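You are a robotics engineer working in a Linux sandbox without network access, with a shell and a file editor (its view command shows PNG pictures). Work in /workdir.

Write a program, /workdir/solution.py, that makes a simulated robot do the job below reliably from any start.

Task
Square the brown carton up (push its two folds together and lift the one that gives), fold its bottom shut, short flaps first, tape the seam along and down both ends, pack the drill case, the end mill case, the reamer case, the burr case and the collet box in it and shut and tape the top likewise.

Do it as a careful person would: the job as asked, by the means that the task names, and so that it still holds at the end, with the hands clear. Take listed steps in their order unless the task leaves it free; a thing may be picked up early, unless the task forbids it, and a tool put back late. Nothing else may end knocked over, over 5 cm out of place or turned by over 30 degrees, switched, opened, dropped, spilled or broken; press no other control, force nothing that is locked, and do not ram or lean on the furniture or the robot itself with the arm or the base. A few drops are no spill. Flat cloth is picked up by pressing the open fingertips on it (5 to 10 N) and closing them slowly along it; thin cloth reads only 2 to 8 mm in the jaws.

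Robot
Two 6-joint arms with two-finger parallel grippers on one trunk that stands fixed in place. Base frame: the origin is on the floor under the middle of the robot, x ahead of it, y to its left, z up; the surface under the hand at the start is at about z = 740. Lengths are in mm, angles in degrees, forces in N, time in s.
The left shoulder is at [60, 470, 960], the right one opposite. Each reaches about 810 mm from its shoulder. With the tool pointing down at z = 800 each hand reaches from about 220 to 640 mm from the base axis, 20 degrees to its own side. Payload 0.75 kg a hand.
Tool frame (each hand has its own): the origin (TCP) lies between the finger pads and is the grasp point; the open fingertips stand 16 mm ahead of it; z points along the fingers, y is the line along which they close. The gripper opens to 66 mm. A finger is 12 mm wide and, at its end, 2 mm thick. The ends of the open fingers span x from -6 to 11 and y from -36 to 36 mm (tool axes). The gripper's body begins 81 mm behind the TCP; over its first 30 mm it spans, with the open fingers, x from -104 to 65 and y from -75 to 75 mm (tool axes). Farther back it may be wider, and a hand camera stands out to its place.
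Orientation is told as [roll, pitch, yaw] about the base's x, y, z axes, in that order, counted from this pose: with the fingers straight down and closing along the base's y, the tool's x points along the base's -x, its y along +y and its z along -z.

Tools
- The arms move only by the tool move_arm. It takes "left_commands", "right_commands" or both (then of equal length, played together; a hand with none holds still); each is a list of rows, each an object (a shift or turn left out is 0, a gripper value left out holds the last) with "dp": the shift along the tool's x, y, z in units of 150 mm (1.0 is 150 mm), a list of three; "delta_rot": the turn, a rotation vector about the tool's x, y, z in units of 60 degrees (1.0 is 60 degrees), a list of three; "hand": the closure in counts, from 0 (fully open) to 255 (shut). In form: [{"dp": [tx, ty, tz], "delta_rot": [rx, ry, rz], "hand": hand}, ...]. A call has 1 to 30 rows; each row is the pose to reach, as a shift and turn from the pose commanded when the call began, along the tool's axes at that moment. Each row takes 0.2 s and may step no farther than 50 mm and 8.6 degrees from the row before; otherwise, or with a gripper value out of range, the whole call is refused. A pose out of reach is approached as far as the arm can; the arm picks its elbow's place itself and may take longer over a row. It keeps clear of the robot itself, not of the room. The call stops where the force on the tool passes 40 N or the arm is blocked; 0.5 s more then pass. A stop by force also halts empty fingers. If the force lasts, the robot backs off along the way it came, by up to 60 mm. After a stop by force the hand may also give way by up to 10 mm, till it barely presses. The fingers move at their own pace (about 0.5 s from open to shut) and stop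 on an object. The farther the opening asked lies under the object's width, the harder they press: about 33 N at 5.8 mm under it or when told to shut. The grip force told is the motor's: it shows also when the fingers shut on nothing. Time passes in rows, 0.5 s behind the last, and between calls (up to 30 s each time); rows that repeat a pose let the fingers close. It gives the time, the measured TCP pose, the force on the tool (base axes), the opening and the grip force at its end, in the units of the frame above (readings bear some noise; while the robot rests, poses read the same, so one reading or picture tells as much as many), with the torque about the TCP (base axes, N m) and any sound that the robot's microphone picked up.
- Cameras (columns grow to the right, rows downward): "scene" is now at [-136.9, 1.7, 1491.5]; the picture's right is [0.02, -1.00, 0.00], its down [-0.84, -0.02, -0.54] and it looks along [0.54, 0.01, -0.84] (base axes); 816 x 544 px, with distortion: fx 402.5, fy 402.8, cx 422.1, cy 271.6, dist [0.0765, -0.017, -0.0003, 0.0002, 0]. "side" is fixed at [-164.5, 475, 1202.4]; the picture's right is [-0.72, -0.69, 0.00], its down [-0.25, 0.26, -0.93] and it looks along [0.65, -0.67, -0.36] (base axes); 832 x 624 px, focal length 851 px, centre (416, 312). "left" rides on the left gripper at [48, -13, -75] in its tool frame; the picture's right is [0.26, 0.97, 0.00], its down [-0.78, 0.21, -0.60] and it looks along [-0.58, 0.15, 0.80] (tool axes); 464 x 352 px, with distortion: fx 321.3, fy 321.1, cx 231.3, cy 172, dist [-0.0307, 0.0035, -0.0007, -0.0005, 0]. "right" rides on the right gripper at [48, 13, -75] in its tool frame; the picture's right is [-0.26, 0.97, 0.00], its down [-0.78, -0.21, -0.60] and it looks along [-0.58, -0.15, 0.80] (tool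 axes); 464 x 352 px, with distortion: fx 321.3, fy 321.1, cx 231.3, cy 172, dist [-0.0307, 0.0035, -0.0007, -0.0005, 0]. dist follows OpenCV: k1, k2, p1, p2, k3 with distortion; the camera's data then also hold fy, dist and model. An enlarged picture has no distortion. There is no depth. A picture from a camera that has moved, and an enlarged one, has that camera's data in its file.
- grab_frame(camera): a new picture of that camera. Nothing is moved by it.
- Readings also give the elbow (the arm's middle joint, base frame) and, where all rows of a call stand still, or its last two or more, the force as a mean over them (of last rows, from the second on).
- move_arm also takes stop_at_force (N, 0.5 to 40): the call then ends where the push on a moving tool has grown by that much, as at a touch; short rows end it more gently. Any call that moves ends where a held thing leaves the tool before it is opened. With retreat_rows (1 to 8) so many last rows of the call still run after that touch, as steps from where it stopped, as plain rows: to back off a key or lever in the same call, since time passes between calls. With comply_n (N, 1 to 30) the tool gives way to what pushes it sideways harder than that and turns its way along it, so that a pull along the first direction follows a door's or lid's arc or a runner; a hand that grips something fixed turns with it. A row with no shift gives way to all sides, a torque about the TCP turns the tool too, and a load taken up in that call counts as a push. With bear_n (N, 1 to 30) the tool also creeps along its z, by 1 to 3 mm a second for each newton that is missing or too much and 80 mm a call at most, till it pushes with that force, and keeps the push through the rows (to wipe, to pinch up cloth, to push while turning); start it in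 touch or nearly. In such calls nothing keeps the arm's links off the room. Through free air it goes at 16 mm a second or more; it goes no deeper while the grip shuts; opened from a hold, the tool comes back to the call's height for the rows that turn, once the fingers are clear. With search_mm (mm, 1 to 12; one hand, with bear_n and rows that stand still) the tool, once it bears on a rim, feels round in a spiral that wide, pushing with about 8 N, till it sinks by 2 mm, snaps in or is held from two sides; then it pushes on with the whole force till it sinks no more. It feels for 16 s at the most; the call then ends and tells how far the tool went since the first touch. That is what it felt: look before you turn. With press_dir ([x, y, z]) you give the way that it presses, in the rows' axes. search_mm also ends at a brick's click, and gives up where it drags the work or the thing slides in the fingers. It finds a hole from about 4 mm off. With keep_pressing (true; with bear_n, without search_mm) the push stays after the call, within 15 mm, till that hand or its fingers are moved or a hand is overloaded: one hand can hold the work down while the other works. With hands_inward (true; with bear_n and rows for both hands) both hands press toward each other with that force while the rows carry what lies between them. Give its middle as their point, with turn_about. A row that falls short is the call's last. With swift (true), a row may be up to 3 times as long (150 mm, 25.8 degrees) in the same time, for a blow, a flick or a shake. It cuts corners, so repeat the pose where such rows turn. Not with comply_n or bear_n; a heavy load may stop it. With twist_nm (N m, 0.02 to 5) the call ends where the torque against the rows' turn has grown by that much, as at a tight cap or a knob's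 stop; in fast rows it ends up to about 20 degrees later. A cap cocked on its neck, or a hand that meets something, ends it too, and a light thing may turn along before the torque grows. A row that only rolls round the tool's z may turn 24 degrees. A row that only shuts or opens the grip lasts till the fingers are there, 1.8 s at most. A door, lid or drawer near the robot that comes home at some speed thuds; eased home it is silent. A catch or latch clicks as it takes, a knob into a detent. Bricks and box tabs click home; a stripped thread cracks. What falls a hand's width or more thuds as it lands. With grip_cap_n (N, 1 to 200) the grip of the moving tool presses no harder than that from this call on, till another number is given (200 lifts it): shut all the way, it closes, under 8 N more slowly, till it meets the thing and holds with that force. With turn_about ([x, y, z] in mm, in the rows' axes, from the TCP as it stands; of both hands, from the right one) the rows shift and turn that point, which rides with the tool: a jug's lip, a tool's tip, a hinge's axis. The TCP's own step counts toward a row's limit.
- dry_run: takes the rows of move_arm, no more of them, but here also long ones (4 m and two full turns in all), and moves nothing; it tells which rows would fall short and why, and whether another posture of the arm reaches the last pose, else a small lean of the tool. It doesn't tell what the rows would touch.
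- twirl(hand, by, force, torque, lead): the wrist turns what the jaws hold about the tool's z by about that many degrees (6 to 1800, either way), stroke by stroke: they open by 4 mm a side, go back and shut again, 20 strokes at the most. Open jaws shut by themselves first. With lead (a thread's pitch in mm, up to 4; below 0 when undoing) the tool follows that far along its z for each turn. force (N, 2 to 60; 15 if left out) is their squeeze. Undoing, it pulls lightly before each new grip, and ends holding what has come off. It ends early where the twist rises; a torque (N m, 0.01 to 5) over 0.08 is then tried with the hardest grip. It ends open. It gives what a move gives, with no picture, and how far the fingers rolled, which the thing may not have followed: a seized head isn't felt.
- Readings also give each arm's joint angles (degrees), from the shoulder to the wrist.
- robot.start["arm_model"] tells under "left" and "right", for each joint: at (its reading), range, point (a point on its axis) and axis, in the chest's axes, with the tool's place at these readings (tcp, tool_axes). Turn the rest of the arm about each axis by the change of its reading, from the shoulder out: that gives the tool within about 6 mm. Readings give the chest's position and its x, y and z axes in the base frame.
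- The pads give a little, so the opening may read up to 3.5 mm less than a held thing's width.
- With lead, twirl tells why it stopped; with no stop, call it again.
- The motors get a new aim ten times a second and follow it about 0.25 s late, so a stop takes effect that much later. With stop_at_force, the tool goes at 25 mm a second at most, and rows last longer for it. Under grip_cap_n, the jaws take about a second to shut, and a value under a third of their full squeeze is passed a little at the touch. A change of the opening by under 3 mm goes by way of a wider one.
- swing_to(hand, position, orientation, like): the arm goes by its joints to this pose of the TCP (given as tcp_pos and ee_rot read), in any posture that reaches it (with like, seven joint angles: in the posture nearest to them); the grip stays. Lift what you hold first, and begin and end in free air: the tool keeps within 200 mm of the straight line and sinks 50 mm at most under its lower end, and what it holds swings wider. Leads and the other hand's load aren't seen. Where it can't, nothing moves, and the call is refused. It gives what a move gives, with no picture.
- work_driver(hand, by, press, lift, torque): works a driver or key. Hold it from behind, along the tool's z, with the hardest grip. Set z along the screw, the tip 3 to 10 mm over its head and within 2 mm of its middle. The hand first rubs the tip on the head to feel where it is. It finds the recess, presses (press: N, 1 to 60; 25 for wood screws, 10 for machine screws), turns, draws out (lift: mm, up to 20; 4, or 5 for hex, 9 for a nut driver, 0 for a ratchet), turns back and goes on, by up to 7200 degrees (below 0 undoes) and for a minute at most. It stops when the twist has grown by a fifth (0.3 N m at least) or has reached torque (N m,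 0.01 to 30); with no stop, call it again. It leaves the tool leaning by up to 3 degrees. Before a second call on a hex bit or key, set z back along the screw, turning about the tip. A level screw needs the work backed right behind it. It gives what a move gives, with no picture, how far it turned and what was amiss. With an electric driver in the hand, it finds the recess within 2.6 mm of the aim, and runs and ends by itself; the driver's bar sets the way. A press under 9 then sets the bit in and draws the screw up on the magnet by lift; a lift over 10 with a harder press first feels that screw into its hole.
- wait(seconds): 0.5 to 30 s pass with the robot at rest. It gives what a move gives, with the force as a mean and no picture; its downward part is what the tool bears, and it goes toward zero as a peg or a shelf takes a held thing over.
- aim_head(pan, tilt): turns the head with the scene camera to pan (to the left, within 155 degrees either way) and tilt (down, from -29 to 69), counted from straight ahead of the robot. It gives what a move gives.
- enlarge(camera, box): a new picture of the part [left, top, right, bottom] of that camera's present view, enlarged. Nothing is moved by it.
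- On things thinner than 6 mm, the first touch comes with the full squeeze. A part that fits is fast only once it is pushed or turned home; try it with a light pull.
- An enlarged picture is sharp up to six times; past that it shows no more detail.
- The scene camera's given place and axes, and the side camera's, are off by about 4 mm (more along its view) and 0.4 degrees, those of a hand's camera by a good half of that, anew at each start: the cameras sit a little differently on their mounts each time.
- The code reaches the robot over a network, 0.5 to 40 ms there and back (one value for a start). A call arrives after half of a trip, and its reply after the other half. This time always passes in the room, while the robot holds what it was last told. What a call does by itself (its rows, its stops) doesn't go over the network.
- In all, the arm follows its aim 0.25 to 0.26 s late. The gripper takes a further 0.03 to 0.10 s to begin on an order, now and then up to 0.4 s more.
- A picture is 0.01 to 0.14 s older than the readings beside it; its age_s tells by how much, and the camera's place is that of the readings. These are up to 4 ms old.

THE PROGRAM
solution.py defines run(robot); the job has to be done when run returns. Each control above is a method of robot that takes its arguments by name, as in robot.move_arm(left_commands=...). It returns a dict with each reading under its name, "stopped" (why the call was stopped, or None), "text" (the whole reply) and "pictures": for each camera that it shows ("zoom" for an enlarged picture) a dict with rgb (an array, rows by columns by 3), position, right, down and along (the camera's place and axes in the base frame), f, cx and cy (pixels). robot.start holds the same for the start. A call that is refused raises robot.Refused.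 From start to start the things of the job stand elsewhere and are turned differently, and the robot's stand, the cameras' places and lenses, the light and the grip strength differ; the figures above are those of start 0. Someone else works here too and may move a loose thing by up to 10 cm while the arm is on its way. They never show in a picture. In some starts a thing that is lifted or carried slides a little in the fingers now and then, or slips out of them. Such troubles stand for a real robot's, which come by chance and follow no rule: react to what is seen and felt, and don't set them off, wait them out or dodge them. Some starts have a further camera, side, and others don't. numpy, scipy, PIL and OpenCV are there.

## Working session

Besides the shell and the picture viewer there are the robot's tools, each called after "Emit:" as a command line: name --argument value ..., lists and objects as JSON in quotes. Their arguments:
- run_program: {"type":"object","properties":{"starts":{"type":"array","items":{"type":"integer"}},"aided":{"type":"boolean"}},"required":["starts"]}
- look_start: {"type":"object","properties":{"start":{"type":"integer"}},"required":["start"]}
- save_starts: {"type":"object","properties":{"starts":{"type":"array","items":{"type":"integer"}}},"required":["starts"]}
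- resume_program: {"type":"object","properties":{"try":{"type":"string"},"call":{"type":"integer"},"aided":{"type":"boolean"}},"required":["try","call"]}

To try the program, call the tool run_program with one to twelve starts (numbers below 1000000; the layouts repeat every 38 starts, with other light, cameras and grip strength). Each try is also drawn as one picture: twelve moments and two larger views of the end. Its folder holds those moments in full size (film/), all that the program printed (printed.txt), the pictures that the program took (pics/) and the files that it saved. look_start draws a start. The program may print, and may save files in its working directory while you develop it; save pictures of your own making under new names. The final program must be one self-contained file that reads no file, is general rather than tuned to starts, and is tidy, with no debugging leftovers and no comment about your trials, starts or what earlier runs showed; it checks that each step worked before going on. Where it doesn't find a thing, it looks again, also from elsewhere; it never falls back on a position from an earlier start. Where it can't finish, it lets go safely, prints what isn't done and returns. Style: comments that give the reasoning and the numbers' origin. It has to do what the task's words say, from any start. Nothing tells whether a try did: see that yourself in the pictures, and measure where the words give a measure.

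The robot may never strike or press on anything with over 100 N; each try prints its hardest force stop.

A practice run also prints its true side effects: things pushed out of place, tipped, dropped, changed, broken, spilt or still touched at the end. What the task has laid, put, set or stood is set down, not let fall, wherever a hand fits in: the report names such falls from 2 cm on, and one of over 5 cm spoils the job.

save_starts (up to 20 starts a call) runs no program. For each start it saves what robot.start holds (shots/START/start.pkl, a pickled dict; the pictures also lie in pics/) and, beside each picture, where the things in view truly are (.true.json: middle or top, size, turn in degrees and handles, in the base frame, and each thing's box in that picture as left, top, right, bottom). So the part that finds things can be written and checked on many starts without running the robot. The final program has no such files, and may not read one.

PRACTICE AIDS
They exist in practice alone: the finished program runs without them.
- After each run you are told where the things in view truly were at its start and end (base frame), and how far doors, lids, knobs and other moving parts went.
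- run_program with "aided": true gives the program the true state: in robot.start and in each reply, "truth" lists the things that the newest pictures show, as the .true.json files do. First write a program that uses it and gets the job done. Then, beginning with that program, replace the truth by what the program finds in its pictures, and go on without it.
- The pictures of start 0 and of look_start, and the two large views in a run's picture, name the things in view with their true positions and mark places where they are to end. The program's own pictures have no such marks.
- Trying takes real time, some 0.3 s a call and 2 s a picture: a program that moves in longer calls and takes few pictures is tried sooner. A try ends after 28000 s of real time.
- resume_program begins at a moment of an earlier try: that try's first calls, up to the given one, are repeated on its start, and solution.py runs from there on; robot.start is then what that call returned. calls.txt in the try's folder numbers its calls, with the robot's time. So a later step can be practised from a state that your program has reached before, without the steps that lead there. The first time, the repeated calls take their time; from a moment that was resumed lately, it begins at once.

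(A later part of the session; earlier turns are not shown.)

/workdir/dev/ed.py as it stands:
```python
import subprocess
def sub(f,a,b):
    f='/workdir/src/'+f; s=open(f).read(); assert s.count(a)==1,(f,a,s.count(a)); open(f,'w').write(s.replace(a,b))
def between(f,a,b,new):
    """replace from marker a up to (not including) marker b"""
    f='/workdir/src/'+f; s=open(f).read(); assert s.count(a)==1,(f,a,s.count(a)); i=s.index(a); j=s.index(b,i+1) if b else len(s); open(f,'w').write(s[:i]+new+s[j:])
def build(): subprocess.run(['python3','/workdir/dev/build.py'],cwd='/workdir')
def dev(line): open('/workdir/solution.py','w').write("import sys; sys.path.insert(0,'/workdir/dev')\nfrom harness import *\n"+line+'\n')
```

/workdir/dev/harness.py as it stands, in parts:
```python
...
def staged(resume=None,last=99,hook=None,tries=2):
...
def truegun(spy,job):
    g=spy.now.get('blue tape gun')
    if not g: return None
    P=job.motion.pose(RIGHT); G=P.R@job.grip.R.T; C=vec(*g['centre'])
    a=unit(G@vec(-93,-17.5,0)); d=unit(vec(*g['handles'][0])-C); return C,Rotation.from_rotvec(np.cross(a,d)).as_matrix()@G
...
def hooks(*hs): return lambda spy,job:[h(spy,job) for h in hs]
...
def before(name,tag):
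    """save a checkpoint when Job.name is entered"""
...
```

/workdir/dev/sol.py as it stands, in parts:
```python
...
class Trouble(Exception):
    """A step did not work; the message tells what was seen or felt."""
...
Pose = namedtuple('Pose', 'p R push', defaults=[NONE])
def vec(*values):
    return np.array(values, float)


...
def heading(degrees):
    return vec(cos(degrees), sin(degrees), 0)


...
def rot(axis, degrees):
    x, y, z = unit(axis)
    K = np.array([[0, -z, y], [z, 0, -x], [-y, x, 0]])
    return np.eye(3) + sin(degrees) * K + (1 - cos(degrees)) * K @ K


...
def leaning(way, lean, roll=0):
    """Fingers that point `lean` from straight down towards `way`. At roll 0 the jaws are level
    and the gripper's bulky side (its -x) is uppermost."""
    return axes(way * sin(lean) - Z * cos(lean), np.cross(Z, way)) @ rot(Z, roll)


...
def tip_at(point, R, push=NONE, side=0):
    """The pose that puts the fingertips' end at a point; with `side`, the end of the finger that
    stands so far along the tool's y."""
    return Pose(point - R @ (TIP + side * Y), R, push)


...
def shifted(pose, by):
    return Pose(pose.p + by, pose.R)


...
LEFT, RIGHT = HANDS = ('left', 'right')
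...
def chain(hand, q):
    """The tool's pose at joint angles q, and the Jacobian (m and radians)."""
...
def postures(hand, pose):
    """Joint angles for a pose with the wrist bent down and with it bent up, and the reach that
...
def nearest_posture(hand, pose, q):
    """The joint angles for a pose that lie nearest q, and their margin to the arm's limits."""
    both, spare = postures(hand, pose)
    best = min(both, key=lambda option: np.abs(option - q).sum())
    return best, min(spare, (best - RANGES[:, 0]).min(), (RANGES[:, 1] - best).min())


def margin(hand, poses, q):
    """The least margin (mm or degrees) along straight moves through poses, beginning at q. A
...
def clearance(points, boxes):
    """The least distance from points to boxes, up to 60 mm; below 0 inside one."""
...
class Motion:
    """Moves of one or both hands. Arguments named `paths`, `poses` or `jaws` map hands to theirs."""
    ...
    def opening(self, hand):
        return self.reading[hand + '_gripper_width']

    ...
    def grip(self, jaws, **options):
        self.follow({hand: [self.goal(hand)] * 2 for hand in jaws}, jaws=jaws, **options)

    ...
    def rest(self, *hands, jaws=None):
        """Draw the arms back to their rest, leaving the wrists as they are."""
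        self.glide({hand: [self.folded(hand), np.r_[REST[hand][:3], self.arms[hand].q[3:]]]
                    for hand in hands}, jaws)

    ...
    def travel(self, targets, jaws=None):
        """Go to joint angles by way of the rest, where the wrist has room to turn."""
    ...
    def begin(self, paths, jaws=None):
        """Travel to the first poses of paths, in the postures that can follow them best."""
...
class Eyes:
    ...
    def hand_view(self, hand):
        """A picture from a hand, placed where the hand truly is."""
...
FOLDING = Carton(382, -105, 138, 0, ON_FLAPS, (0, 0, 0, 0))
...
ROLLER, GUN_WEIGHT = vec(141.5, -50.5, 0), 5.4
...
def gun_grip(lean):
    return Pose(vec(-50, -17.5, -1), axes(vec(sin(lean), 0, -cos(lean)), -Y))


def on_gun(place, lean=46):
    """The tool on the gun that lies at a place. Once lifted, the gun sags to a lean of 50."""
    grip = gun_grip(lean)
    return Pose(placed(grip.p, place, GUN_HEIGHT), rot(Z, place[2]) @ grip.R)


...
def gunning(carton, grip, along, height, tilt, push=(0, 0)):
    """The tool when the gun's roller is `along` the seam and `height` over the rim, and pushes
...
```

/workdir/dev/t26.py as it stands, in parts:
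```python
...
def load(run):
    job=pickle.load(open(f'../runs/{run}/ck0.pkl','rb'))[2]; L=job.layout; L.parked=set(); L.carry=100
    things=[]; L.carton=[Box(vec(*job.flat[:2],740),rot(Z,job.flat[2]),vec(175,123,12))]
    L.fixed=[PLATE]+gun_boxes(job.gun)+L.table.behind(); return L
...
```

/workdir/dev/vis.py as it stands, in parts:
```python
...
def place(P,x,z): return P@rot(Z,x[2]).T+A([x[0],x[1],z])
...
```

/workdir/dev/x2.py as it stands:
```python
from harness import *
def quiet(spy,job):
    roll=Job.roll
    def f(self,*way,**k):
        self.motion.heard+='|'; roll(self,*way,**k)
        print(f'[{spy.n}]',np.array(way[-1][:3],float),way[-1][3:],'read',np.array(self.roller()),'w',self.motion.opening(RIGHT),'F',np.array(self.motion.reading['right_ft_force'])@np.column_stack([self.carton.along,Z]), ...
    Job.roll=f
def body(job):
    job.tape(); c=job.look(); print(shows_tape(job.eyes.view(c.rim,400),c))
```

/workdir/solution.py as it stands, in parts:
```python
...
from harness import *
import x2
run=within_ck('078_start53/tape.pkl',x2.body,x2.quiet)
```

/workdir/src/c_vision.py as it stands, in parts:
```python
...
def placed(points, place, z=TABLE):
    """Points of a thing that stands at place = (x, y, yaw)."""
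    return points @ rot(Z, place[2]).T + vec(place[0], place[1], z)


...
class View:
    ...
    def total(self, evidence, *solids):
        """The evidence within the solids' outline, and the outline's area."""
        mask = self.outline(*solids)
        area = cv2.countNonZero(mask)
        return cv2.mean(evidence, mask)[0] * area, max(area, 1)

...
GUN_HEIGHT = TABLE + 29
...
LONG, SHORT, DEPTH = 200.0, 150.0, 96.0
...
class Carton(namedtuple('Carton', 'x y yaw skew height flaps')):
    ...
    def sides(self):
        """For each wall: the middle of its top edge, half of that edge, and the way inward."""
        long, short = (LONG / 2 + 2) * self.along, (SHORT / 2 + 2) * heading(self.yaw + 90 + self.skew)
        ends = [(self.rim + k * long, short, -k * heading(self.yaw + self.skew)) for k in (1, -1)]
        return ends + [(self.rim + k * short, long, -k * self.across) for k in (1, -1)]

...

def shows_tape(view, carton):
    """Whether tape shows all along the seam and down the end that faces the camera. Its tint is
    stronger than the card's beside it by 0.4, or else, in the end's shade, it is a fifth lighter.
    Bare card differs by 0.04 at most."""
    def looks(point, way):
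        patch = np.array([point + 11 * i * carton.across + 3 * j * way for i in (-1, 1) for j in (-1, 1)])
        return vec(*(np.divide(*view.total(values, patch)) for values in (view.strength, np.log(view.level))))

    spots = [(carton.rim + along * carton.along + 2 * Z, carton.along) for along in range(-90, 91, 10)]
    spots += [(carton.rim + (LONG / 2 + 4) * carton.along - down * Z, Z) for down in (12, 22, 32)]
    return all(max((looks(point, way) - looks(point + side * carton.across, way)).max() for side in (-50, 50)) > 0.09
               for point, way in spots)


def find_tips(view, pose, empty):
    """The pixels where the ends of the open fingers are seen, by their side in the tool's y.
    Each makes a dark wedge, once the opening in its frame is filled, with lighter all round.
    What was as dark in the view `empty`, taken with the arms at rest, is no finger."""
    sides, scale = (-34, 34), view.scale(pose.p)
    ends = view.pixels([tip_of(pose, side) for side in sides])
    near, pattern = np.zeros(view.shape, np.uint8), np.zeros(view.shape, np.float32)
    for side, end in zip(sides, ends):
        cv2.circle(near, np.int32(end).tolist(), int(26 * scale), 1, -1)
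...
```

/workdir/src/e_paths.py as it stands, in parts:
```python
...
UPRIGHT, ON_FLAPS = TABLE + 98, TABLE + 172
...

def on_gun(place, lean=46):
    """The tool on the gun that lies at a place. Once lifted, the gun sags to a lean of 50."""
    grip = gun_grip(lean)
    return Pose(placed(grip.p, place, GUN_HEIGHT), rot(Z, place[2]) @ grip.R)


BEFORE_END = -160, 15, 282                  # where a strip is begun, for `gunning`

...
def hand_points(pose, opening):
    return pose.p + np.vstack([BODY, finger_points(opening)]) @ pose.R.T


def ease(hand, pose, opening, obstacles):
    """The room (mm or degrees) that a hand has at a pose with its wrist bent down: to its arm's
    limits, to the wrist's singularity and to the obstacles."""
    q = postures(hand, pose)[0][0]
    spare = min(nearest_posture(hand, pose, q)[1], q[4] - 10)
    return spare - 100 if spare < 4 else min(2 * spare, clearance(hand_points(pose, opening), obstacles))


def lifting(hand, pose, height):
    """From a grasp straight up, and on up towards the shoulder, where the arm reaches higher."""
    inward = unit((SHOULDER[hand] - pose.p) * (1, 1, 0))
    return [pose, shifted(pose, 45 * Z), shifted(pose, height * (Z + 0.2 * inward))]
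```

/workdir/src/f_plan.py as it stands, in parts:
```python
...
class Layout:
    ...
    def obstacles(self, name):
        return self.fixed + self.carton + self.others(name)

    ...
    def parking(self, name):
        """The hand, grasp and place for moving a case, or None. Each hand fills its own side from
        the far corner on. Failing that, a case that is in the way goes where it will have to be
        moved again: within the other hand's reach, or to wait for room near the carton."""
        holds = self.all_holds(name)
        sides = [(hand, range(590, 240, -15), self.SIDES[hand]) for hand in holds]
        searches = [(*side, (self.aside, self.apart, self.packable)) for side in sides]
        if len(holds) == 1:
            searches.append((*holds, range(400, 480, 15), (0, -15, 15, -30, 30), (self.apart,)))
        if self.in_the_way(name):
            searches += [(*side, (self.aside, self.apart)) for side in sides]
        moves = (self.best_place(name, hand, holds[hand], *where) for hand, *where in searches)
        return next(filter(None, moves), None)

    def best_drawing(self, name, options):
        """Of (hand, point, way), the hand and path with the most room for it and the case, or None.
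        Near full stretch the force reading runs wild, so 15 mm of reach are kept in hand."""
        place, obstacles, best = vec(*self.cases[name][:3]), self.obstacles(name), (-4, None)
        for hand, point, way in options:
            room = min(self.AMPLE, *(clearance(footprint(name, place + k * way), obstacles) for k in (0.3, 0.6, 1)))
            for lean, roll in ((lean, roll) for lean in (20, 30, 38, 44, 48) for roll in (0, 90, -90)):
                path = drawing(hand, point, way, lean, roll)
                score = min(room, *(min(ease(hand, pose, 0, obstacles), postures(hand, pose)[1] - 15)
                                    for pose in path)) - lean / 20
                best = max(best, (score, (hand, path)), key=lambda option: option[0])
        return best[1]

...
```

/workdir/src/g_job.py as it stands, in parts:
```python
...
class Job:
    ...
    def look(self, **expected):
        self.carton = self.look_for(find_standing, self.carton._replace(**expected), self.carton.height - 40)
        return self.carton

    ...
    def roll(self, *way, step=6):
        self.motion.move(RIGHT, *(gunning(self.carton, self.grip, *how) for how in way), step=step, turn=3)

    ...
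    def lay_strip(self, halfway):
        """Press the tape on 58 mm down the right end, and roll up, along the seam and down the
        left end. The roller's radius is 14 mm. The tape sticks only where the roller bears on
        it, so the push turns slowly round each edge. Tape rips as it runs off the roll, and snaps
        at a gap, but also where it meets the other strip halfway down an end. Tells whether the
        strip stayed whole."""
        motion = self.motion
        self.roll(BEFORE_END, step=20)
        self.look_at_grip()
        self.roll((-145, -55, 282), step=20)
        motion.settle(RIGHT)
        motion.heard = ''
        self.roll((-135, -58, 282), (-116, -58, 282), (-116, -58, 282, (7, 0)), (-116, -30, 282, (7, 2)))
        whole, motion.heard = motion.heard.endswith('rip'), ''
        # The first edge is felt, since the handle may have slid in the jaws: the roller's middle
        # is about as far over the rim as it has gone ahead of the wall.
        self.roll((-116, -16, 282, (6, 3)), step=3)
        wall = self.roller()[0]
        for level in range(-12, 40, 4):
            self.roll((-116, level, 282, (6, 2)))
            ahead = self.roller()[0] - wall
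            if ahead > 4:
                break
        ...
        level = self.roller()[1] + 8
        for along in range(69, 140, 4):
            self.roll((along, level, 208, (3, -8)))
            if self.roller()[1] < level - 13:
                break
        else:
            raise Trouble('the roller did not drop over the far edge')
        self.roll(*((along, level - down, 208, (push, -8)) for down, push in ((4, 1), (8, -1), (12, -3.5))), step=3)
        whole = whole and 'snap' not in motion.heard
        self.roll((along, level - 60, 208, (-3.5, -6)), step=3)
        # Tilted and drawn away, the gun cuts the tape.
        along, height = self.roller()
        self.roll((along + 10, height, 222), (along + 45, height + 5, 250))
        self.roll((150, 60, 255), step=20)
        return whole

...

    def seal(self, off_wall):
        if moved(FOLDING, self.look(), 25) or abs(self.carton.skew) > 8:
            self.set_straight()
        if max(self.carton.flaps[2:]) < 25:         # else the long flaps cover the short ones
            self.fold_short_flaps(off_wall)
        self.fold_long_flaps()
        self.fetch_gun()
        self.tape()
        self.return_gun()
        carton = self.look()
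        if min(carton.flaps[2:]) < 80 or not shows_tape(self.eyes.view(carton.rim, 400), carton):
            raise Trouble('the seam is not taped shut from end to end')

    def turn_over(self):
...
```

View /workdir/view/s1.png

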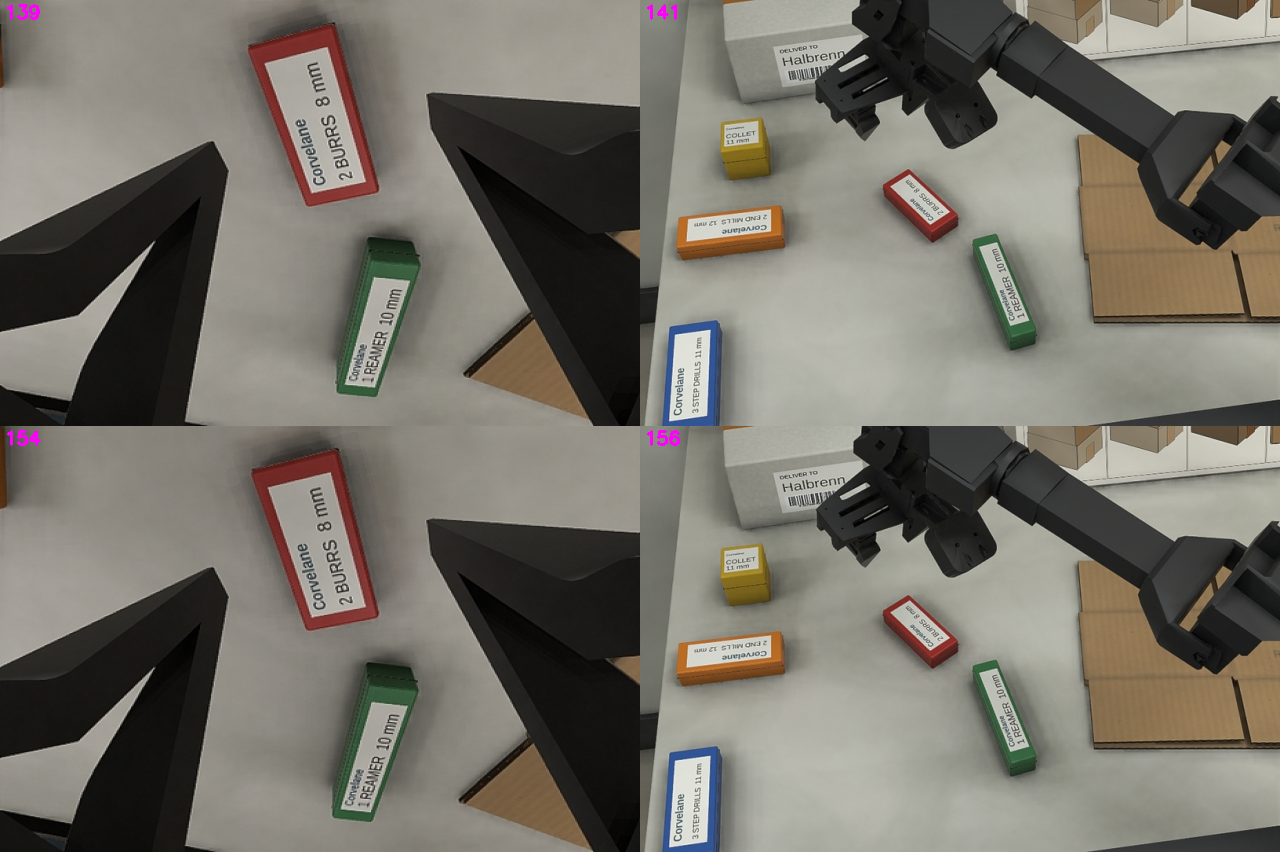

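View /workdir/view/s.png

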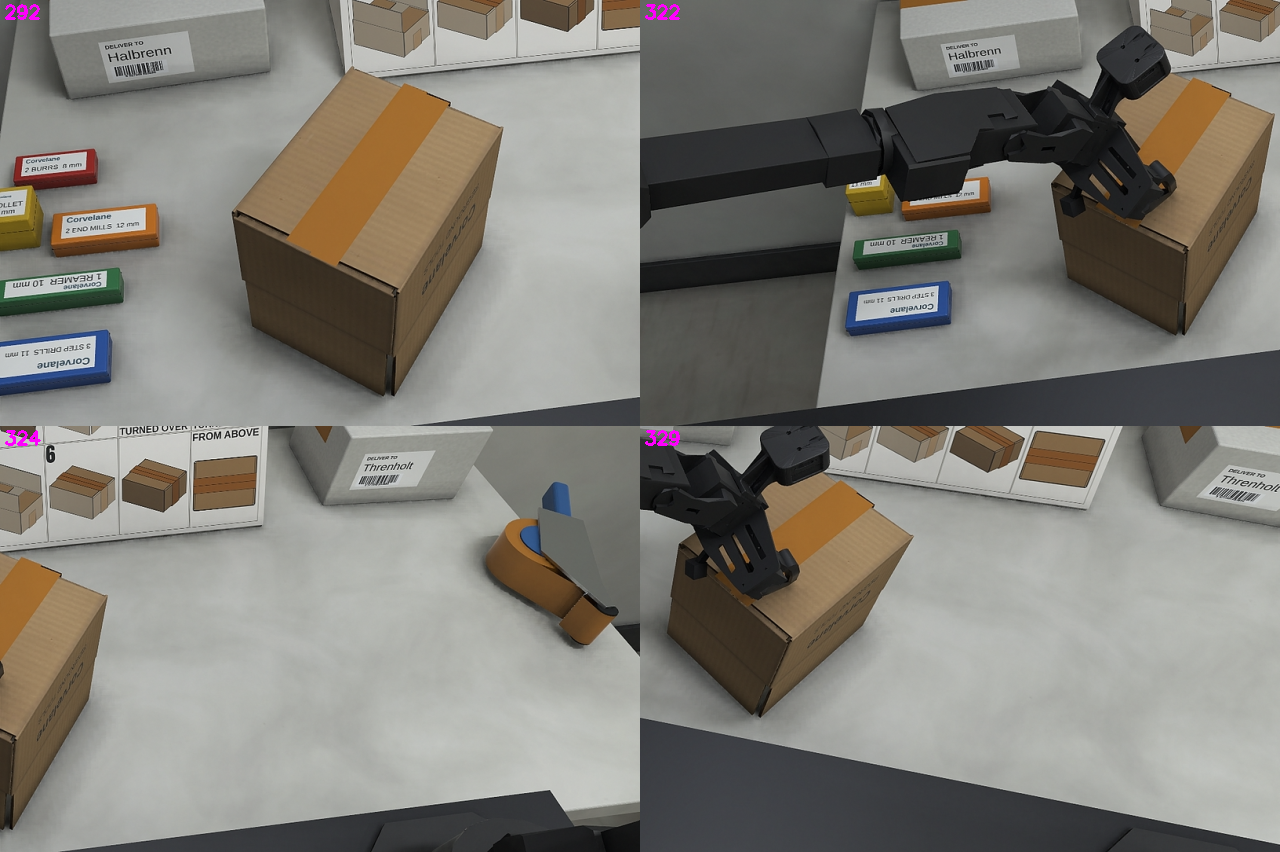

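```bash
cd /workdir/dev && cat tv.py | head -40; cat t8.py | head -40; python3 - <<'EOF'
from tv import *
import json
rows=[]
for s in range(38):
    fs=glob.glob(f'../shots/{s}/pics/*scene*.true.json')
    if not fs: print(s,'none'); continue
    T=json.load(open(fs[0])); T=T['things'] if isinstance(T,dict) else T
    for t in T:
        if t['name']=='blue tape gun': rows.append((s,*t['centre'][:2],t['yaw']))
print(rows)
EOF
```

```text
import sys; sys.path.insert(0,'/workdir/dev')
from sol import *
import pickle,glob,json,time
np.set_printoptions(precision=1,suppress=True,linewidth=200)
def things(t): return {x['name']:x for x in (t['things'] if isinstance(t,dict) else t)} if t else {}
def undist(pic):
    K=np.array([[pic['f'],0,pic['cx']],[0,pic.get('fy',pic['f']),pic['cy']],[0,0,1]]); K2=np.array([[pic['f']*2,0,pic['cx']*2-400],[0,pic['f']*2,pic['cy']*2-300],[0,0,1]])
    mx,my=cv2.initUndistortRectifyMap(K,np.array(pic['dist']),None,K2,(900,600),cv2.CV_32FC1)
    o=dict(pic); o['rgb']=cv2.remap(pic['rgb'],mx,my,cv2.INTER_CUBIC); o['f']=K2[0,0]; o['cx']=K2[0,2]; o['cy']=K2[1,2]; return o
def alltruth(s):
    T={}
    for f in glob.glob(f'/workdir/shots/{s%38}/pics/*.true.json'): T.update(things(json.load(open(f))))
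    return T
def flattruth(T):
    if 'brown carton' not in T: return np.full(3,np.nan)
    c=T['brown carton']; return vec(*(vec(*c['centre'])+75*heading(c['yaw']))[:2],c['yaw'])
if __name__=='__main__':
  for s in (5,15,16):
    o=pickle.load(open('runs/044_start%d/survey.pkl'%s,'rb')); T=alltruth(s); [T.update(things(x[2])) for x in o]; w=View(o[2][1]).white
    for tag,pic,_,_ in o[1:4]:
        v=View(pic,w); t0=time.time(); out=[]
        for n in CASES:
            p=find_case(v,n)
            if p is not None: out.append((n[:4],np.r_[p[:2]-T[n]['centre'][:2],wrap(p[2]-T[n]['yaw'],90)]))
        p=find_flat(v); out.append(('flat',None if p is None else p-flattruth(T)))
        p=find_gun(v); g=T.get('blue tape gun'); out.append(('gun',None if p is None or g is None else p-vec(*g['centre'][:2],g['yaw'])))
        print(s,tag,'%.1fs'%(time.time()-t0),' '.join(f'{a}{b}' for a,b in out))
def draw(pic,v,groups,crop=None,size=(540,400)):
    im=pic['rgb'].copy(); k=1
    if crop is not None:
        c=v.pixels(crop[0])[0]; w=crop[1]*v.scale(crop[0]); k=size[0]/w; M=np.float32([[k,0,size[0]/2-k*c[0]],[0,k,size[1]/2-k*c[1]]]); im=cv2.warpAffine(im,M,size,flags=cv2.INTER_CUBIC)
    else: k=size[0]/im.shape[1]; M=np.float32([[k,0,0],[0,k,0]]); im=cv2.warpAffine(im,M,size,flags=cv2.INTER_AREA)
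    for P in groups: cv2.polylines(im,[cv2.convexHull(np.int32((v.pixels(P)@M[:,:2].T+M[:,2])*16))],True,(255,0,255),1,cv2.LINE_AA,4)
    return im
def sheet(ims,cols=3):
    from PIL import Image
    ims=list(ims); ims+=[0*ims[0]]*(-len(ims)%cols); Image.fromarray(np.vstack([np.hstack(ims[i:i+cols]) for i in range(0,len(ims),cols)])).save('/workdir/view/s.png')
def runpics(d):
    from PIL import Image
    d=glob.glob(f'/workdir/runs/{d}')[0]; o=[]
from tv import *
from multiprocessing import Pool
def layout(s):
    T=alltruth(s); f=flattruth(T)
    if np.isnan(f[0]): f=vec(400,-330,-90)
    C={n:vec(*T[n]['centre'][:2],T[n]['yaw']) for n in CASES}; P=np.vstack([placed(block((0,0,0),CASES[n][1]),p) for n,p in C.items()])
    far=max(P[:,0].max()+15,600); left=max(235,P[:,1].max()+20); M=TableMap.__new__(TableMap); M.table=np.zeros(M.SHAPE,np.uint8); M.table[8:int((far-200)/5),8:int((left+800)/5)]=1
    g=vec(420,f[1]-290,10)
    fixed=[PLATE]+gun_boxes(g)+[Box(vec(far+200+b,0,740),np.eye(3),vec(200,900,h)) for b,h in((0,95),(45,265))]
    drag=plan_drag(f,fixed); L=Layout(M,fixed,traffic(drag,g),C); L.carton=[Box(vec(*f[:2],740),rot(Z,f[2]),vec(175,123,12))]
    return L,left,drag
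def one(s):
    t0=time.time(); L,left,drag=layout(s); out=[]
    for it in range(15):
        bad=L.in_the_way(0)
        for n in bad:
            m=L.parking(n)
            if m: L.cases[n]=m[2]; out.append(f'{n[0]}{m[0][0].upper()}>'+','.join(str(int(v)) for v in m[2][:2])); break
        else: break
    return ' '.join(map(str,(s,'%.0fs'%(time.time()-t0),int(left),int(drag[-1][1]),' '.join(out),'marginal '+str(bad) if bad else '','BAD '+str(L.in_the_way(-7)) if L.in_the_way(-7) else '')))
if __name__=='__main__': print('\n'.join(Pool(2).map(one,list(map(int,sys.argv[1:])) or range(38),1)))
[(1, 466.0, -519.0, 26.0), (7, 534.0, -526.0, 25.0), (15, 385.0, -641.0, 7.0), (36, 455.0, -646.0, 8.0)]
```

```bash
cd /workdir/dev && python3 - <<'EOF'
from tv import *
seen={}
for f in sorted(glob.glob('../runs/0[5-7]*/ck0.pkl')):
    try:
        s=int(f.split('start')[1].split('/')[0]); seen[s]=pickle.load(open(f,'rb'))[2].gun
    except Exception as e: pass
for s,g in seen.items(): print(s,s%38,g)
# which gun places work with the present path
def ok(place):
    path=[shifted(on_gun(place),h*Z) for h in (110,0)]
    return max(margin(RIGHT,path,q) for q in postures(RIGHT,path[0])[0])
for x,y in ((380,-640),(380,-450),(456,-534),(540,-530),(450,-650),(350,-550),(600,-450),(300,-650)):
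    print(x,y,[int(ok(vec(x,y,a))) for a in range(-45,50,5)])
EOF
```

```text
0 0 [ 495.4 -606.3    9.3]
20 20 [ 441.6 -525.8   13.4]
39 1 [ 455.5 -519.4   25. ]
40 2 [ 495.9 -438.9   -1.8]
45 7 [ 524.  -518.4   26. ]
61 23 [ 522.9 -657.2   -6.8]
53 15 [ 375.4 -638.9    7.2]
54 16 [ 438.1 -567.6   -1.9]
66 28 [ 385.3 -730.5   10.5]
69 31 [ 383.  -684.    10.2]
80 4 [ 419.2 -650.7   34.2]
86 10 [ 455.7 -534.   -10.5]
380 -640 [14, 13, 3, -3, 6, 14, 14, 16, 18, 20, 21, 22, 23, 24, 25, 25, 26, 26, 26]
380 -450 [22, 21, 20, 18, 17, 14, 11, 9, 6, -4, 4, 10, 11, 14, 16, 18, 20, 21, 22]
456 -534 [21, 20, 18, 16, 15, 12, 2, -1, 9, 15, 16, 18, 19, 21, 22, 23, 24, 25, 25]
540 -530 [23, 22, 21, 19, 16, 14, 9, -2, 5, 13, 15, 18, 20, 22, 23, 24, 25, 25, 26]
450 -650 [17, 15, 12, 1, 0, 10, 15, 17, 18, 20, 22, 23, 24, 24, 25, 26, 26, 26, 26]
350 -550 [14, 12, 10, 6, 5, -2, 3, 6, 9, 12, 15, 17, 19, 20, 21, 23, 23, 24, 25]
600 -450 [25, 25, 24, 23, 21, 19, 16, 11, 2, -4, 0, 10, 16, 19, 21, 23, 24, 25, 26]
300 -650 [5, -4, 6, 6, 10, 13, 16, 18, 19, 21, 22, 23, 24, 24, 25, 25, 25, 25, 26]
```

```bash
cd /workdir/dev && sed -n 284,293p ../runs/077_start80/calls.txt | tr '\n' ';'; cat fake.py | head -40; cat > t29.py <<'EOF'
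from tv import *
job=pickle.load(open('../runs/077_start80/ck3.pkl','rb'))[2]
m=job.motion; grip=Pose(vec(-58,-17.5,-3),gun_grip(54).R)
rows=[]
def send(r,jaws=None,**k):
    for h,x in r.items():
        rows.extend(q for q,_ in x); m.arms[h].q=x[-1][0]
    print('send',len(x))
m.send=send; m.joints=lambda h:m.arms[h].q
start=gunning(FOLDING,grip,-130,40,280); m.arms[RIGHT].q=postures(RIGHT,start)[0][0]; m.arms[RIGHT].guessed=False
m.travel({RIGHT:postures(RIGHT,shifted(on_gun(job.gun),110*Z))[0][0]})
for i,q in enumerate(rows):
    P=chain(RIGHT,q)[0]; G=P.R@grip.R.T; f=lambda v:P.p+G@(v-grip.p)
    print(i+1,q,'tcp',P.p,'roller',f(ROLLER),'handle end',f(vec(-152,-17.5,0)),'up in gun',G[2])
EOF
python3 t29.py | cut -c1-200
```

```text
284 612.4 s move_arm;285 616.6 s move_arm;286 618.6 s move_arm;287 622.9 s move_arm;288 625.2 s move_arm;289 628.6 s move_arm;290 635.2 s move_arm;291 638.7 s move_arm;292 638.8 s enlarge;293 641.0 s move_arm;"""kinematic stand-in for the robot: checks reach of a dev script offline"""
import sys,pickle; sys.path.insert(0,'/workdir/dev')
import job
from lib import *
def check(frm,*fns):
    b=Bot.__new__(Bot); b.load(frm)
    def call(name,**k):
        b.n+=1
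        for h in H:
            p,R=b.nom[h]; b.last=dict(b.last); b.last[h+'_tcp_pos']=p; b.last[h+'_ee_rot']=R2rpy(R); b.last[h+'_joint angles']=np.insert(b.qd[h],2,0)
        return {'stopped':None,'pictures':{'zoom':None,'left':None,'right':None,'scene':None},'text':''}
    b.call=call; b.angles=lambda:None
    for f in fns:
        if isinstance(f,tuple): job.boxpose=lambda b,f=f:f
        else: print('==',f.__name__); f(b)
    return b
def up(z=863,th=79,sg=-1): return (job.HOME+(z-740)*Z,np.column_stack([-az(job.PSI),sg*Z,np.cross(-az(job.PSI),sg*Z)]),th)
send 42
1 [ 17.4   9.9  68.2  25.6  76.4 -27.4] tcp [ 498.9 -244.6 1145.1] roller [ 441.6 -203.6  955.5] handle end [ 511.7 -256.9 1237.5] up in gun [-1.  -0.2  0. ]
2 [ 17.4   3.7  76.2  25.6  76.4 -27.4] tcp [ 465.8 -254.9 1144.2] roller [ 403.  -215.6  956. ] handle end [ 481.2 -266.4 1236.2] up in gun [-1.  -0.2  0.1]
3 [ 17.4  -2.6  84.1  25.6  76.4 -27.4] tcp [ 431.4 -265.7 1139.9] roller [ 363.3 -228.1  953.2] handle end [ 449.5 -276.4 1231.6] up in gun [-1.  -0.2  0.1]
4 [ 17.4  -8.8  92.1  25.6  76.4 -27.4] tcp [ 396.2 -276.7 1132.1] roller [ 322.8 -240.7  947.2] handle end [ 416.9 -286.6 1223.4] up in gun [-1.  -0.2  0.1]
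5 [ 17.4 -15.  100.   25.6  76.4 -27.4] tcp [ 360.6 -287.9 1120.9] roller [ 281.9 -253.6  937.8] handle end [ 383.8 -296.9 1211.6] up in gun [-1.  -0.2  0.1]
6 [ 11.9 -15.  100.   25.6  76.4 -27.4] tcp [ 376.6 -317.4 1120.9] roller [ 301.5 -275.7  937.8] handle end [ 398.9 -328.6 1211.6] up in gun [-1.  -0.2  0.1]
7 [  6.4 -15.  100.   25.6  76.4 -27.4] tcp [ 389.7 -348.3 1120.9] roller [ 318.9 -299.6  937.8] handle end [ 410.8 -361.6 1211.6] up in gun [-1.  -0.2  0.1]
8 [  1.  -15.  100.   25.6  76.4 -27.4] tcp [ 399.8 -380.3 1120.9] roller [ 334.  -325.1  937.8] handle end [ 419.5 -395.5 1211.6] up in gun [-1.  -0.2  0.1]
9 [ -4.5 -15.  100.   25.6  76.4 -27.4] tcp [ 406.8 -413.1 1120.9] roller [ 346.6 -351.9  937.8] handle end [ 425.  -430.2 1211.6] up in gun [-1.  -0.2  0.1]
10 [-10.  -15.  100.   25.6  76.4 -27.4] tcp [ 410.6 -446.5 1120.9] roller [ 356.5 -379.8  937.8] handle end [ 427.1 -465.2 1211.6] up in gun [-1.  -0.2  0.1]
11 [-10.  -15.  100.   27.7  75.3 -21.5] tcp [ 415.  -441.1 1125.3] roller [ 365.2 -356.3  948.6] handle end [ 430.7 -468.  1214. ] up in gun [-0.9 -0.3  0.1]
12 [-10.  -15.  100.   29.9  74.2 -15.5] tcp [ 419.3 -436.  1129.9] roller [ 374.8 -333.7  961.3] handle end [ 433.8 -471.  1216. ] up in gun [-0.9 -0.4  0.1]
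13 [-10.  -15.  100.   32.   73.1  -9.6] tcp [ 423.5 -431.1 1134.8] roller [ 385.3 -312.2  975.8] handle end [ 436.3 -474.  1217.5] up in gun [-0.9 -0.5  0.1]
14 [-10.  -15.  100.   34.1  72.   -3.7] tcp [ 427.6 -426.5 1139.9] roller [ 396.8 -292.1  992. ] handle end [ 438.3 -476.9 1218.6] up in gun [-0.8 -0.5  0.1]
15 [-10.  -15.  100.   36.2  70.9   2.2] tcp [ 431.6 -422.1 1145.3] roller [ 409.  -273.6 1009.9] handle end [ 439.8 -479.7 1219.2] up in gun [-0.8 -0.6  0.2]
16 [-10.  -15.  100.   38.4  69.8   8.1] tcp [ 435.5 -417.9 1150.8] roller [ 421.9 -256.9 1029.2] handle end [ 440.7 -482.2 1219.3] up in gun [-0.7 -0.7  0.2]
17 [-10.  -15.  100.   40.5  68.7  14. ] tcp [ 439.3 -414.1 1156.6] roller [ 435.5 -242.3 1049.8] handle end [ 441.3 -484.3 1219. ] up in gun [-0.7 -0.7  0.2]
18 [-10.  -15.  100.   42.6  67.6  19.9] tcp [ 443.1 -410.5 1162.5] roller [ 449.5 -230.  1071.5] handle end [ 441.4 -486.1 1218.4] up in gun [-0.6 -0.8  0.3]
19 [-10.  -15.  100.   44.7  66.5  25.8] tcp [ 446.7 -407.1 1168.6] roller [ 464.  -219.9 1094.1] handle end [ 441.1 -487.3 1217.4] up in gun [-0.5 -0.8  0.3]
20 [-10.  -15.  100.   46.8  65.4  31.8] tcp [ 450.3 -404.1 1174.8] roller [ 478.7 -212.4 1117.2] handle end [ 440.4 -487.9 1216.3] up in gun [-0.4 -0.8  0.4]
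21 [-10.  -15.  100.   49.   64.3  37.7] tcp [ 453.7 -401.4 1181.1] roller [ 493.6 -207.3 1140.6] handle end [ 439.5 -488.  1214.9] up in gun [-0.3 -0.8  0.5]
22 [-10.  -15.  100.   51.1  63.2  43.6] tcp [ 457.1 -399.  1187.6] roller [ 508.6 -204.8 1164.1] handle end [ 438.3 -487.4 1213.5] up in gun [-0.3 -0.8  0.5]
23 [-10.  -15.  100.   53.2  62.1  49.5] tcp [ 460.4 -396.9 1194.1] roller [ 523.5 -204.9 1187.4] handle end [ 436.8 -486.1 1212.2] up in gun [-0.2 -0.8  0.6]
24 [-10.  -15.  100.   55.3  61.   55.4] tcp [ 463.6 -395.1 1200.8] roller [ 538.3 -207.4 1210.1] handle end [ 435.2 -484.2 1210.9] up in gun [-0.1 -0.8  0.7]
25 [-15.1 -15.  100.   55.3  61.   55.4] tcp [ 468.6 -431.  1200.8] roller [ 559.6 -250.6 1210.1] handle end [ 432.5 -517.2 1210.9] up in gun [-0.1 -0.8  0.7]
26 [-20.1 -15.  100.   55.3  61.   55.4] tcp [ 470.4 -467.2 1200.8] roller [ 577.  -295.5 1210.1] handle end [ 426.9 -549.9 1210.9] up in gun [-0.1 -0.8  0.7]
27 [-25.2 -15.  100.   55.3  61.   55.4] tcp [ 469.1 -503.4 1200.8] roller [ 590.4 -341.8 1210.1] handle end [ 418.4 -581.9 1210.9] up in gun [-0.1 -0.8  0.7]
28 [-30.2 -15.  100.   55.3  61.   55.4] tcp [ 464.6 -539.3 1200.8] roller [ 599.6 -389.1 1210.1] handle end [ 407.2 -613.1 1210.9] up in gun [-0.1 -0.8  0.7]
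29 [-35.3 -15.  100.   55.3  61.   55.4] tcp [ 456.9 -574.7 1200.8] roller [ 604.7 -437.  1210.1] handle end [ 393.2 -643.2 1210.9] up in gun [-0.1 -0.8  0.7]
30 [-40.4 -15.  100.   55.3  61.   55.4] tcp [ 446.1 -609.3 1200.8] roller [ 605.5 -485.2 1210.1] handle end [ 376.6 -671.9 1210.9] up in gun [-0.1 -0.8  0.7]
31 [-45.4 -15.  100.   55.3  61.   55.4] tcp [ 432.3 -642.9 1200.8] roller [ 602.  -533.3 1210.1] handle end [ 357.6 -699.  1210.9] up in gun [-0.1 -0.8  0.7]
32 [-50.5 -15.  100.   55.3  61.   55.4] tcp [ 415.6 -675.  1200.8] roller [ 594.3 -580.8 1210.1] handle end [ 336.2 -724.4 1210.9] up in gun [-0.1 -0.8  0.7]
33 [-55.5 -15.  100.   55.3  61.   55.4] tcp [ 396.1 -705.6 1200.8] roller [ 582.4 -627.5 1210.1] handle end [ 312.7 -747.8 1210.9] up in gun [-0.1 -0.8  0.7]
34 [-55.5 -11.3 101.7  55.3  61.   55.4] tcp [ 402.9 -715.5 1163.4] roller [ 589.6 -638.  1168.8] handle end [ 320.  -758.5 1174.7] up in gun [-0.1 -0.7  0.7]
35 [-55.5  -7.5 103.4  55.3  61.   55.4] tcp [ 407.7 -722.4 1125.6] roller [ 594.6 -645.2 1127.1] handle end [ 325.5 -766.4 1138. ] up in gun [-0.1 -0.6  0.8]
36 [-55.5  -3.8 105.1  55.3  61.   55.4] tcp [ 410.4 -726.5 1087.8] roller [ 597.3 -649.2 1085.3] handle end [ 328.9 -771.4 1101.1] up in gun [-0.1 -0.5  0.8]
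37 [-55.5  -0.1 106.8  55.3  61.   55.4] tcp [ 411.2 -727.6 1050.3] roller [ 597.9 -650.  1043.8] handle end [ 330.4 -773.7 1064.4] up in gun [-0.1 -0.5  0.9]
38 [-55.5   3.7 108.5  55.3  61.   55.4] tcp [ 410.1 -726.  1013.5] roller [ 596.3 -647.7 1003. ] handle end [ 330.1 -773.1 1028.2] up in gun [-0.1 -0.4  0.9]
39 [-55.5   7.4 110.2  55.3  61.   55.4] tcp [ 407.1 -721.6  977.5] roller [ 592.6 -642.3  963.3] handle end [ 327.9 -769.9  992.8] up in gun [-0.1 -0.3  1. ]
40 [-55.5  11.2 111.9  55.3  61.   55.4] tcp [ 402.3 -714.6  942.7] roller [ 586.9 -634.1  924.8] handle end [ 323.9 -764.1  958.4] up in gun [-0.1 -0.2  1. ]
41 [-55.5  14.9 113.6  55.3  61.   55.4] tcp [ 395.8 -705.1  909.5] roller [ 579.4 -623.   888. ] handle end [ 318.2 -755.9  925.4] up in gun [-0.1 -0.1  1. ]
42 [-55.5  18.6 115.3  55.3  61.   55.4] tcp [ 387.7 -693.3  878. ] roller [ 570.  -609.4  853.2] handle end [ 311.  -745.3  894.1] up in gun [-0.1  0.   1. ]
```

```bash
cd /workdir/dev && python3 - <<'EOF'
from ed import *
between('e_paths.py','def ease(','def lifting','''def ease(hand, pose, opening, obstacles):
    """The room (mm or degrees) that a hand has at a pose with its wrist bent down: to its arm's
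    limits, to the wrist's singularity and to the obstacles. Within 15 mm of full stretch the force
    reading runs wild and stops the arm."""
    (q, _), reach = postures(hand, pose)
    spare = min(nearest_posture(hand, pose, q)[1], q[4] - 10, reach / 3 - 1)
    return spare - 100 if spare < 4 else min(2 * spare, clearance(hand_points(pose, opening), obstacles))


''')
sub('f_plan.py','''or None.
        Near full stretch the force reading runs wild, so 15 mm of reach are kept in hand."""''','''or None."""''')
sub('f_plan.py','''                score = min(room, *(min(ease(hand, pose, 0, obstacles), postures(hand, pose)[1] - 15)
                                    for pose in path)) - lean / 20''','''                score = min(room, *(ease(hand, pose, 0, obstacles) for pose in path)) - lean / 20''')
between('e_paths.py','def on_gun(','BEFORE_END =','''def on_gun(place):
    """The tool on the gun that lies at a place. A gun in line with the arm would take the wrist to
    its stop, so then the jaws turn it a little as they shut."""
    def room(pose):
        top = shifted(pose, 110 * Z)
        return min(5, margin(RIGHT, [top, pose], postures(RIGHT, top)[0][0]))

    grip = gun_grip(46)                     # once lifted, it sags till its handle meets the rail
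    return max((Pose(placed(grip.p, place, GUN_HEIGHT), rot(Z, place[2] + turn) @ grip.R)
                for turn in (0, 4, -4, 8, -8, 12, -12)), key=room)


''')
between('c_vision.py','def shows_tape(','def find_tips','''def shows_tape(view, carton, end):
    """Whether tape shows on the seam and down the left end (1) or the right one (-1). Its tint is
    stronger than the card's beside it by 0.4, or else, in the end's shade, it is a fifth lighter.
    Bare card differs by 0.04 at most."""
    def looks(point, way):
        patch = np.array([point + 11 * i * carton.across + 3 * j * way for i in (-1, 1) for j in (-1, 1)])
        return vec(*(np.divide(*view.total(values, patch)) for values in (view.strength, np.log(view.level))))

    spots = [(carton.rim + along * carton.along + 2 * Z, carton.along) for along in range(-90, 91, 10) if end > 0]
    spots += [(carton.rim + end * (LONG / 2 + 4) * carton.along - down * Z, Z) for down in (12, 22, 32)]
    return all(max((looks(point, way) - looks(point + side * carton.across, way)).max() for side in (-50, 50)) > 0.09
               for point, way in spots)


''')
sub('g_job.py','''        motion.heard = ''
        self.roll((-135, -58, 282), (-116, -58, 282), (-116, -58, 282, (7, 0)), (-116, -30, 282, (7, 2)))
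        whole, motion.heard = motion.heard.endswith('rip'), ''
''','''        self.roll((-135, -58, 282), (-116, -58, 282), (-116, -58, 282, (7, 0)), (-116, -30, 282, (7, 2)))
        motion.heard = ''
''')
sub('g_job.py',"whole = whole and 'snap' not in motion.heard","whole = 'snap' not in motion.heard")
sub('g_job.py','''Tape rips as it runs off the roll, and snaps
        at a gap, but also where it meets the other strip halfway down an end. Tells whether the
        strip stayed whole."""''','''It snaps at a gap, but also where it meets
        another strip down an end. Tells whether the strip stayed whole from edge to edge."""''')
sub('g_job.py','''        carton = self.look()
        if min(carton.flaps[2:]) < 80 or not shows_tape(self.eyes.view(carton.rim, 400), carton):
            raise Trouble('the seam is not taped shut from end to end')
''','''        self.check_tape()
''')
sub('g_job.py','''    def seal(self, off_wall):''','''    def check_tape(self):
        """The right end faces away from the head, so the right hand looks at it."""
        motion, carton = self.motion, self.look()
        if min(carton.flaps[2:]) < 80 or not shows_tape(self.eyes.view(carton.rim, 400), carton, 1):
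            raise Trouble('the tape does not run along the seam and down its left end')
        way = heading(carton.yaw - 15)
        motion.begin({RIGHT: [tip_at(carton.sides[1][0] - 80 * way + 45 * Z, leaning(way, 30))]}, {RIGHT: 66})
        view = self.eyes.hand_view(RIGHT)
        motion.rest(RIGHT)
        if not shows_tape(view, carton, -1):
            raise Trouble('the tape does not run down the right end')

    def seal(self, off_wall):''')
build()
open('x2.py','w').write('''from harness import *
def truegrip(spy,job,tag=''):
    P=job.motion.pose(RIGHT); job.eyes.view(P.p,600); t=truegun(spy,job)
    if not t: print(f'[{spy.n}] no gun'); return
    z=P.R[:,2]@t[1]; print(f'[{spy.n}] {tag} true grip',(P.p-t[0])@t[1],'lean %.1f'%np.degrees(np.arctan2(z[0],-z[2])),'up',t[1][2],'tcp',P.p,'w',job.motion.opening(RIGHT))
def hook(spy,job):
    send=Motion.send
    def f(self,rows,jaws=None,**k):
        if not job.grip or RIGHT not in rows: return send(self,rows,jaws,**k)
        n=len(rows[RIGHT]); size=8 if n>15 and not np.any(rows[RIGHT][-1][1]) else n
        for i in range(0,n,size):
            send(self,{h:r[i:i+size] for h,r in rows.items()},jaws,**k)
            if n>2: truegrip(spy,job)
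    Motion.send=f
''')
dev("import x2\nrun=staged('077_start80/ck3.pkl',4,hooks(x2.hook,before('return_gun','ret'),before('fetch_gun','fetch')),0)")
from tv import *
for H in (ON_FLAPS,UPRIGHT):
    c=FOLDING._replace(height=H); way=heading(c.yaw-15); print(postures(RIGHT,tip_at(c.sides[1][0] - 80 * way + 45 * Z, leaning(way, 30))))
EOF
```

```text
([array([  15.8,   34.6,   60.7,   28.6,   93.9, -107.5]), array([  15.8,   34.6,   60.7, -151.4,  -93.9,   72.5])], np.float64(55.33591371617115))
([array([  15.8,   37.9,   69.2,   28.7,   83.5, -113.2]), array([  15.8,   37.9,   69.2, -151.3,  -83.5,   66.8])], np.float64(75.67798235410987))
```

Emit:
resume_program --try "077_start80" --call 199 --aided true

```text
start 80: the program ran to its end; ended at 646 s after 132 calls; force stops 0; side effects: pk gun on the floor; picture: runs/081_start80/film.png
truly, at the start (base frame, mm): brown carton middle [389.0, -263.0, 742.0], turned -84.0 degrees; drill case middle [349.0, -57.0, 751.0], turned -40.0 degrees; brown carton inside top [348.0, -268.0, 818.0], turned -84.0 degrees; end mill case middle [398.0, 50.0, 752.0], turned 163.0 degrees; reamer case middle [533.0, -36.0, 753.0], turned -38.0 degrees; burr case middle [344.0, 133.0, 750.0], turned -3.0 degrees; collet box middle [515.0, 60.0, 764.0], turned 113.0 degrees; brown carton back wall middle [406.0, -412.0, 751.0], turned to 178.0 degrees (shut 90.0, open 0.0); brown carton back bottom flap middle [320.0, -421.0, 751.0], turned to 0.0 degrees (shut 90.0, open 0.0); brown carton left wall middle [387.0, -238.0, 748.0], turned to 2.0 degrees (shut 90.0, open 0.0); brown carton front bottom flap middle [304.0, -272.0, 742.0], turned to 0.0 degrees (shut 90.0, open 0.0); brown carton left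 bottom flap middle [305.0, -247.0, 748.0], turned to 0.0 degrees (shut 90.0, open 0.0); brown carton right wall middle [409.0, -437.0, 744.0], turned to 2.0 degrees (shut 90.0, open 0.0); brown carton right bottom flap middle [327.0, -446.0, 744.0], turned to -0.0 degrees (shut 90.0, open 0.0); brown carton back top flap middle [492.0, -402.0, 751.0], turned to 0.0 degrees (shut 90.0, open 0.0); brown carton left top flap middle [469.0, -229.0, 748.0], turned to 0.0 degrees (shut 90.0, open 0.0)
truly, at the end (base frame, mm): brown carton middle [333.0, -160.0, 864.0], turned -35.0 degrees; drill case middle [322.0, 206.0, 751.0], turned 91.0 degrees; brown carton inside top [377.0, -97.0, 906.0], turned -35.0 degrees; end mill case middle [468.0, 162.0, 752.0], turned -90.0 degrees; reamer case middle [395.0, 205.0, 753.0], turned 89.0 degrees; burr case middle [561.0, 215.0, 750.0], turned -89.0 degrees; collet box middle [487.0, 252.0, 764.0], turned -90.0 degrees; brown carton back bottom flap middle [401.0, -66.0, 912.0], turned to 90.6 degrees (shut 90.0, open 0.0); brown carton back wall middle [423.0, -35.0, 864.0], turned to 90.8 degrees (shut 90.0, open 0.0); taped white parcel middle [770.0, -740.0, 800.0], turned -93.0 degrees; brown carton left bottom flap middle [325.0, -61.0, 906.0], turned to 93.8 degrees (shut 90.0, open 0.0); brown carton left wall middle [295.0, -39.0, 864.0], turned to 89.2 degrees (shut 90.0, open 0.0)
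truly, parts that move: brown carton back wall turns from 90 (shut) to 0 (open) degrees: 178 at the start, 81.5 to 178 on the way, 90.8 at the end; brown carton back bottom flap turns from 90 (shut) to 0 (open) degrees: 0 at the start, -1.5 to 90.6 on the way, 90.6 at the end; brown carton left wall turns from 90 (shut) to 0 (open) degrees: 2 at the start, 2 to 98.5 on the way, 89.2 at the end; brown carton front bottom flap turns from 90 (shut) to 0 (open) degrees: 0 at the start, -0.1 to 90.5 on the way, 90.4 at the end; brown carton left bottom flap turns from 90 (shut) to 0 (open) degrees: 0 at the start, 0 to 163.2 on the way, 93.8 at the end; brown carton right wall turns from 90 (shut) to 0 (open) degrees: 2 at the start, 2 to 98.5 on the way, 89.2 at the end; brown carton right bottom flap turns from 90 (shut) to 0 (open) degrees: -0 at the start, -0 to 172 on the way, 95.5 at the end; brown carton back top flap turns from 90 (shut) to 0 (open) degrees: 0 at the start, -0.4 to 2 on the way, 2 at the end
```

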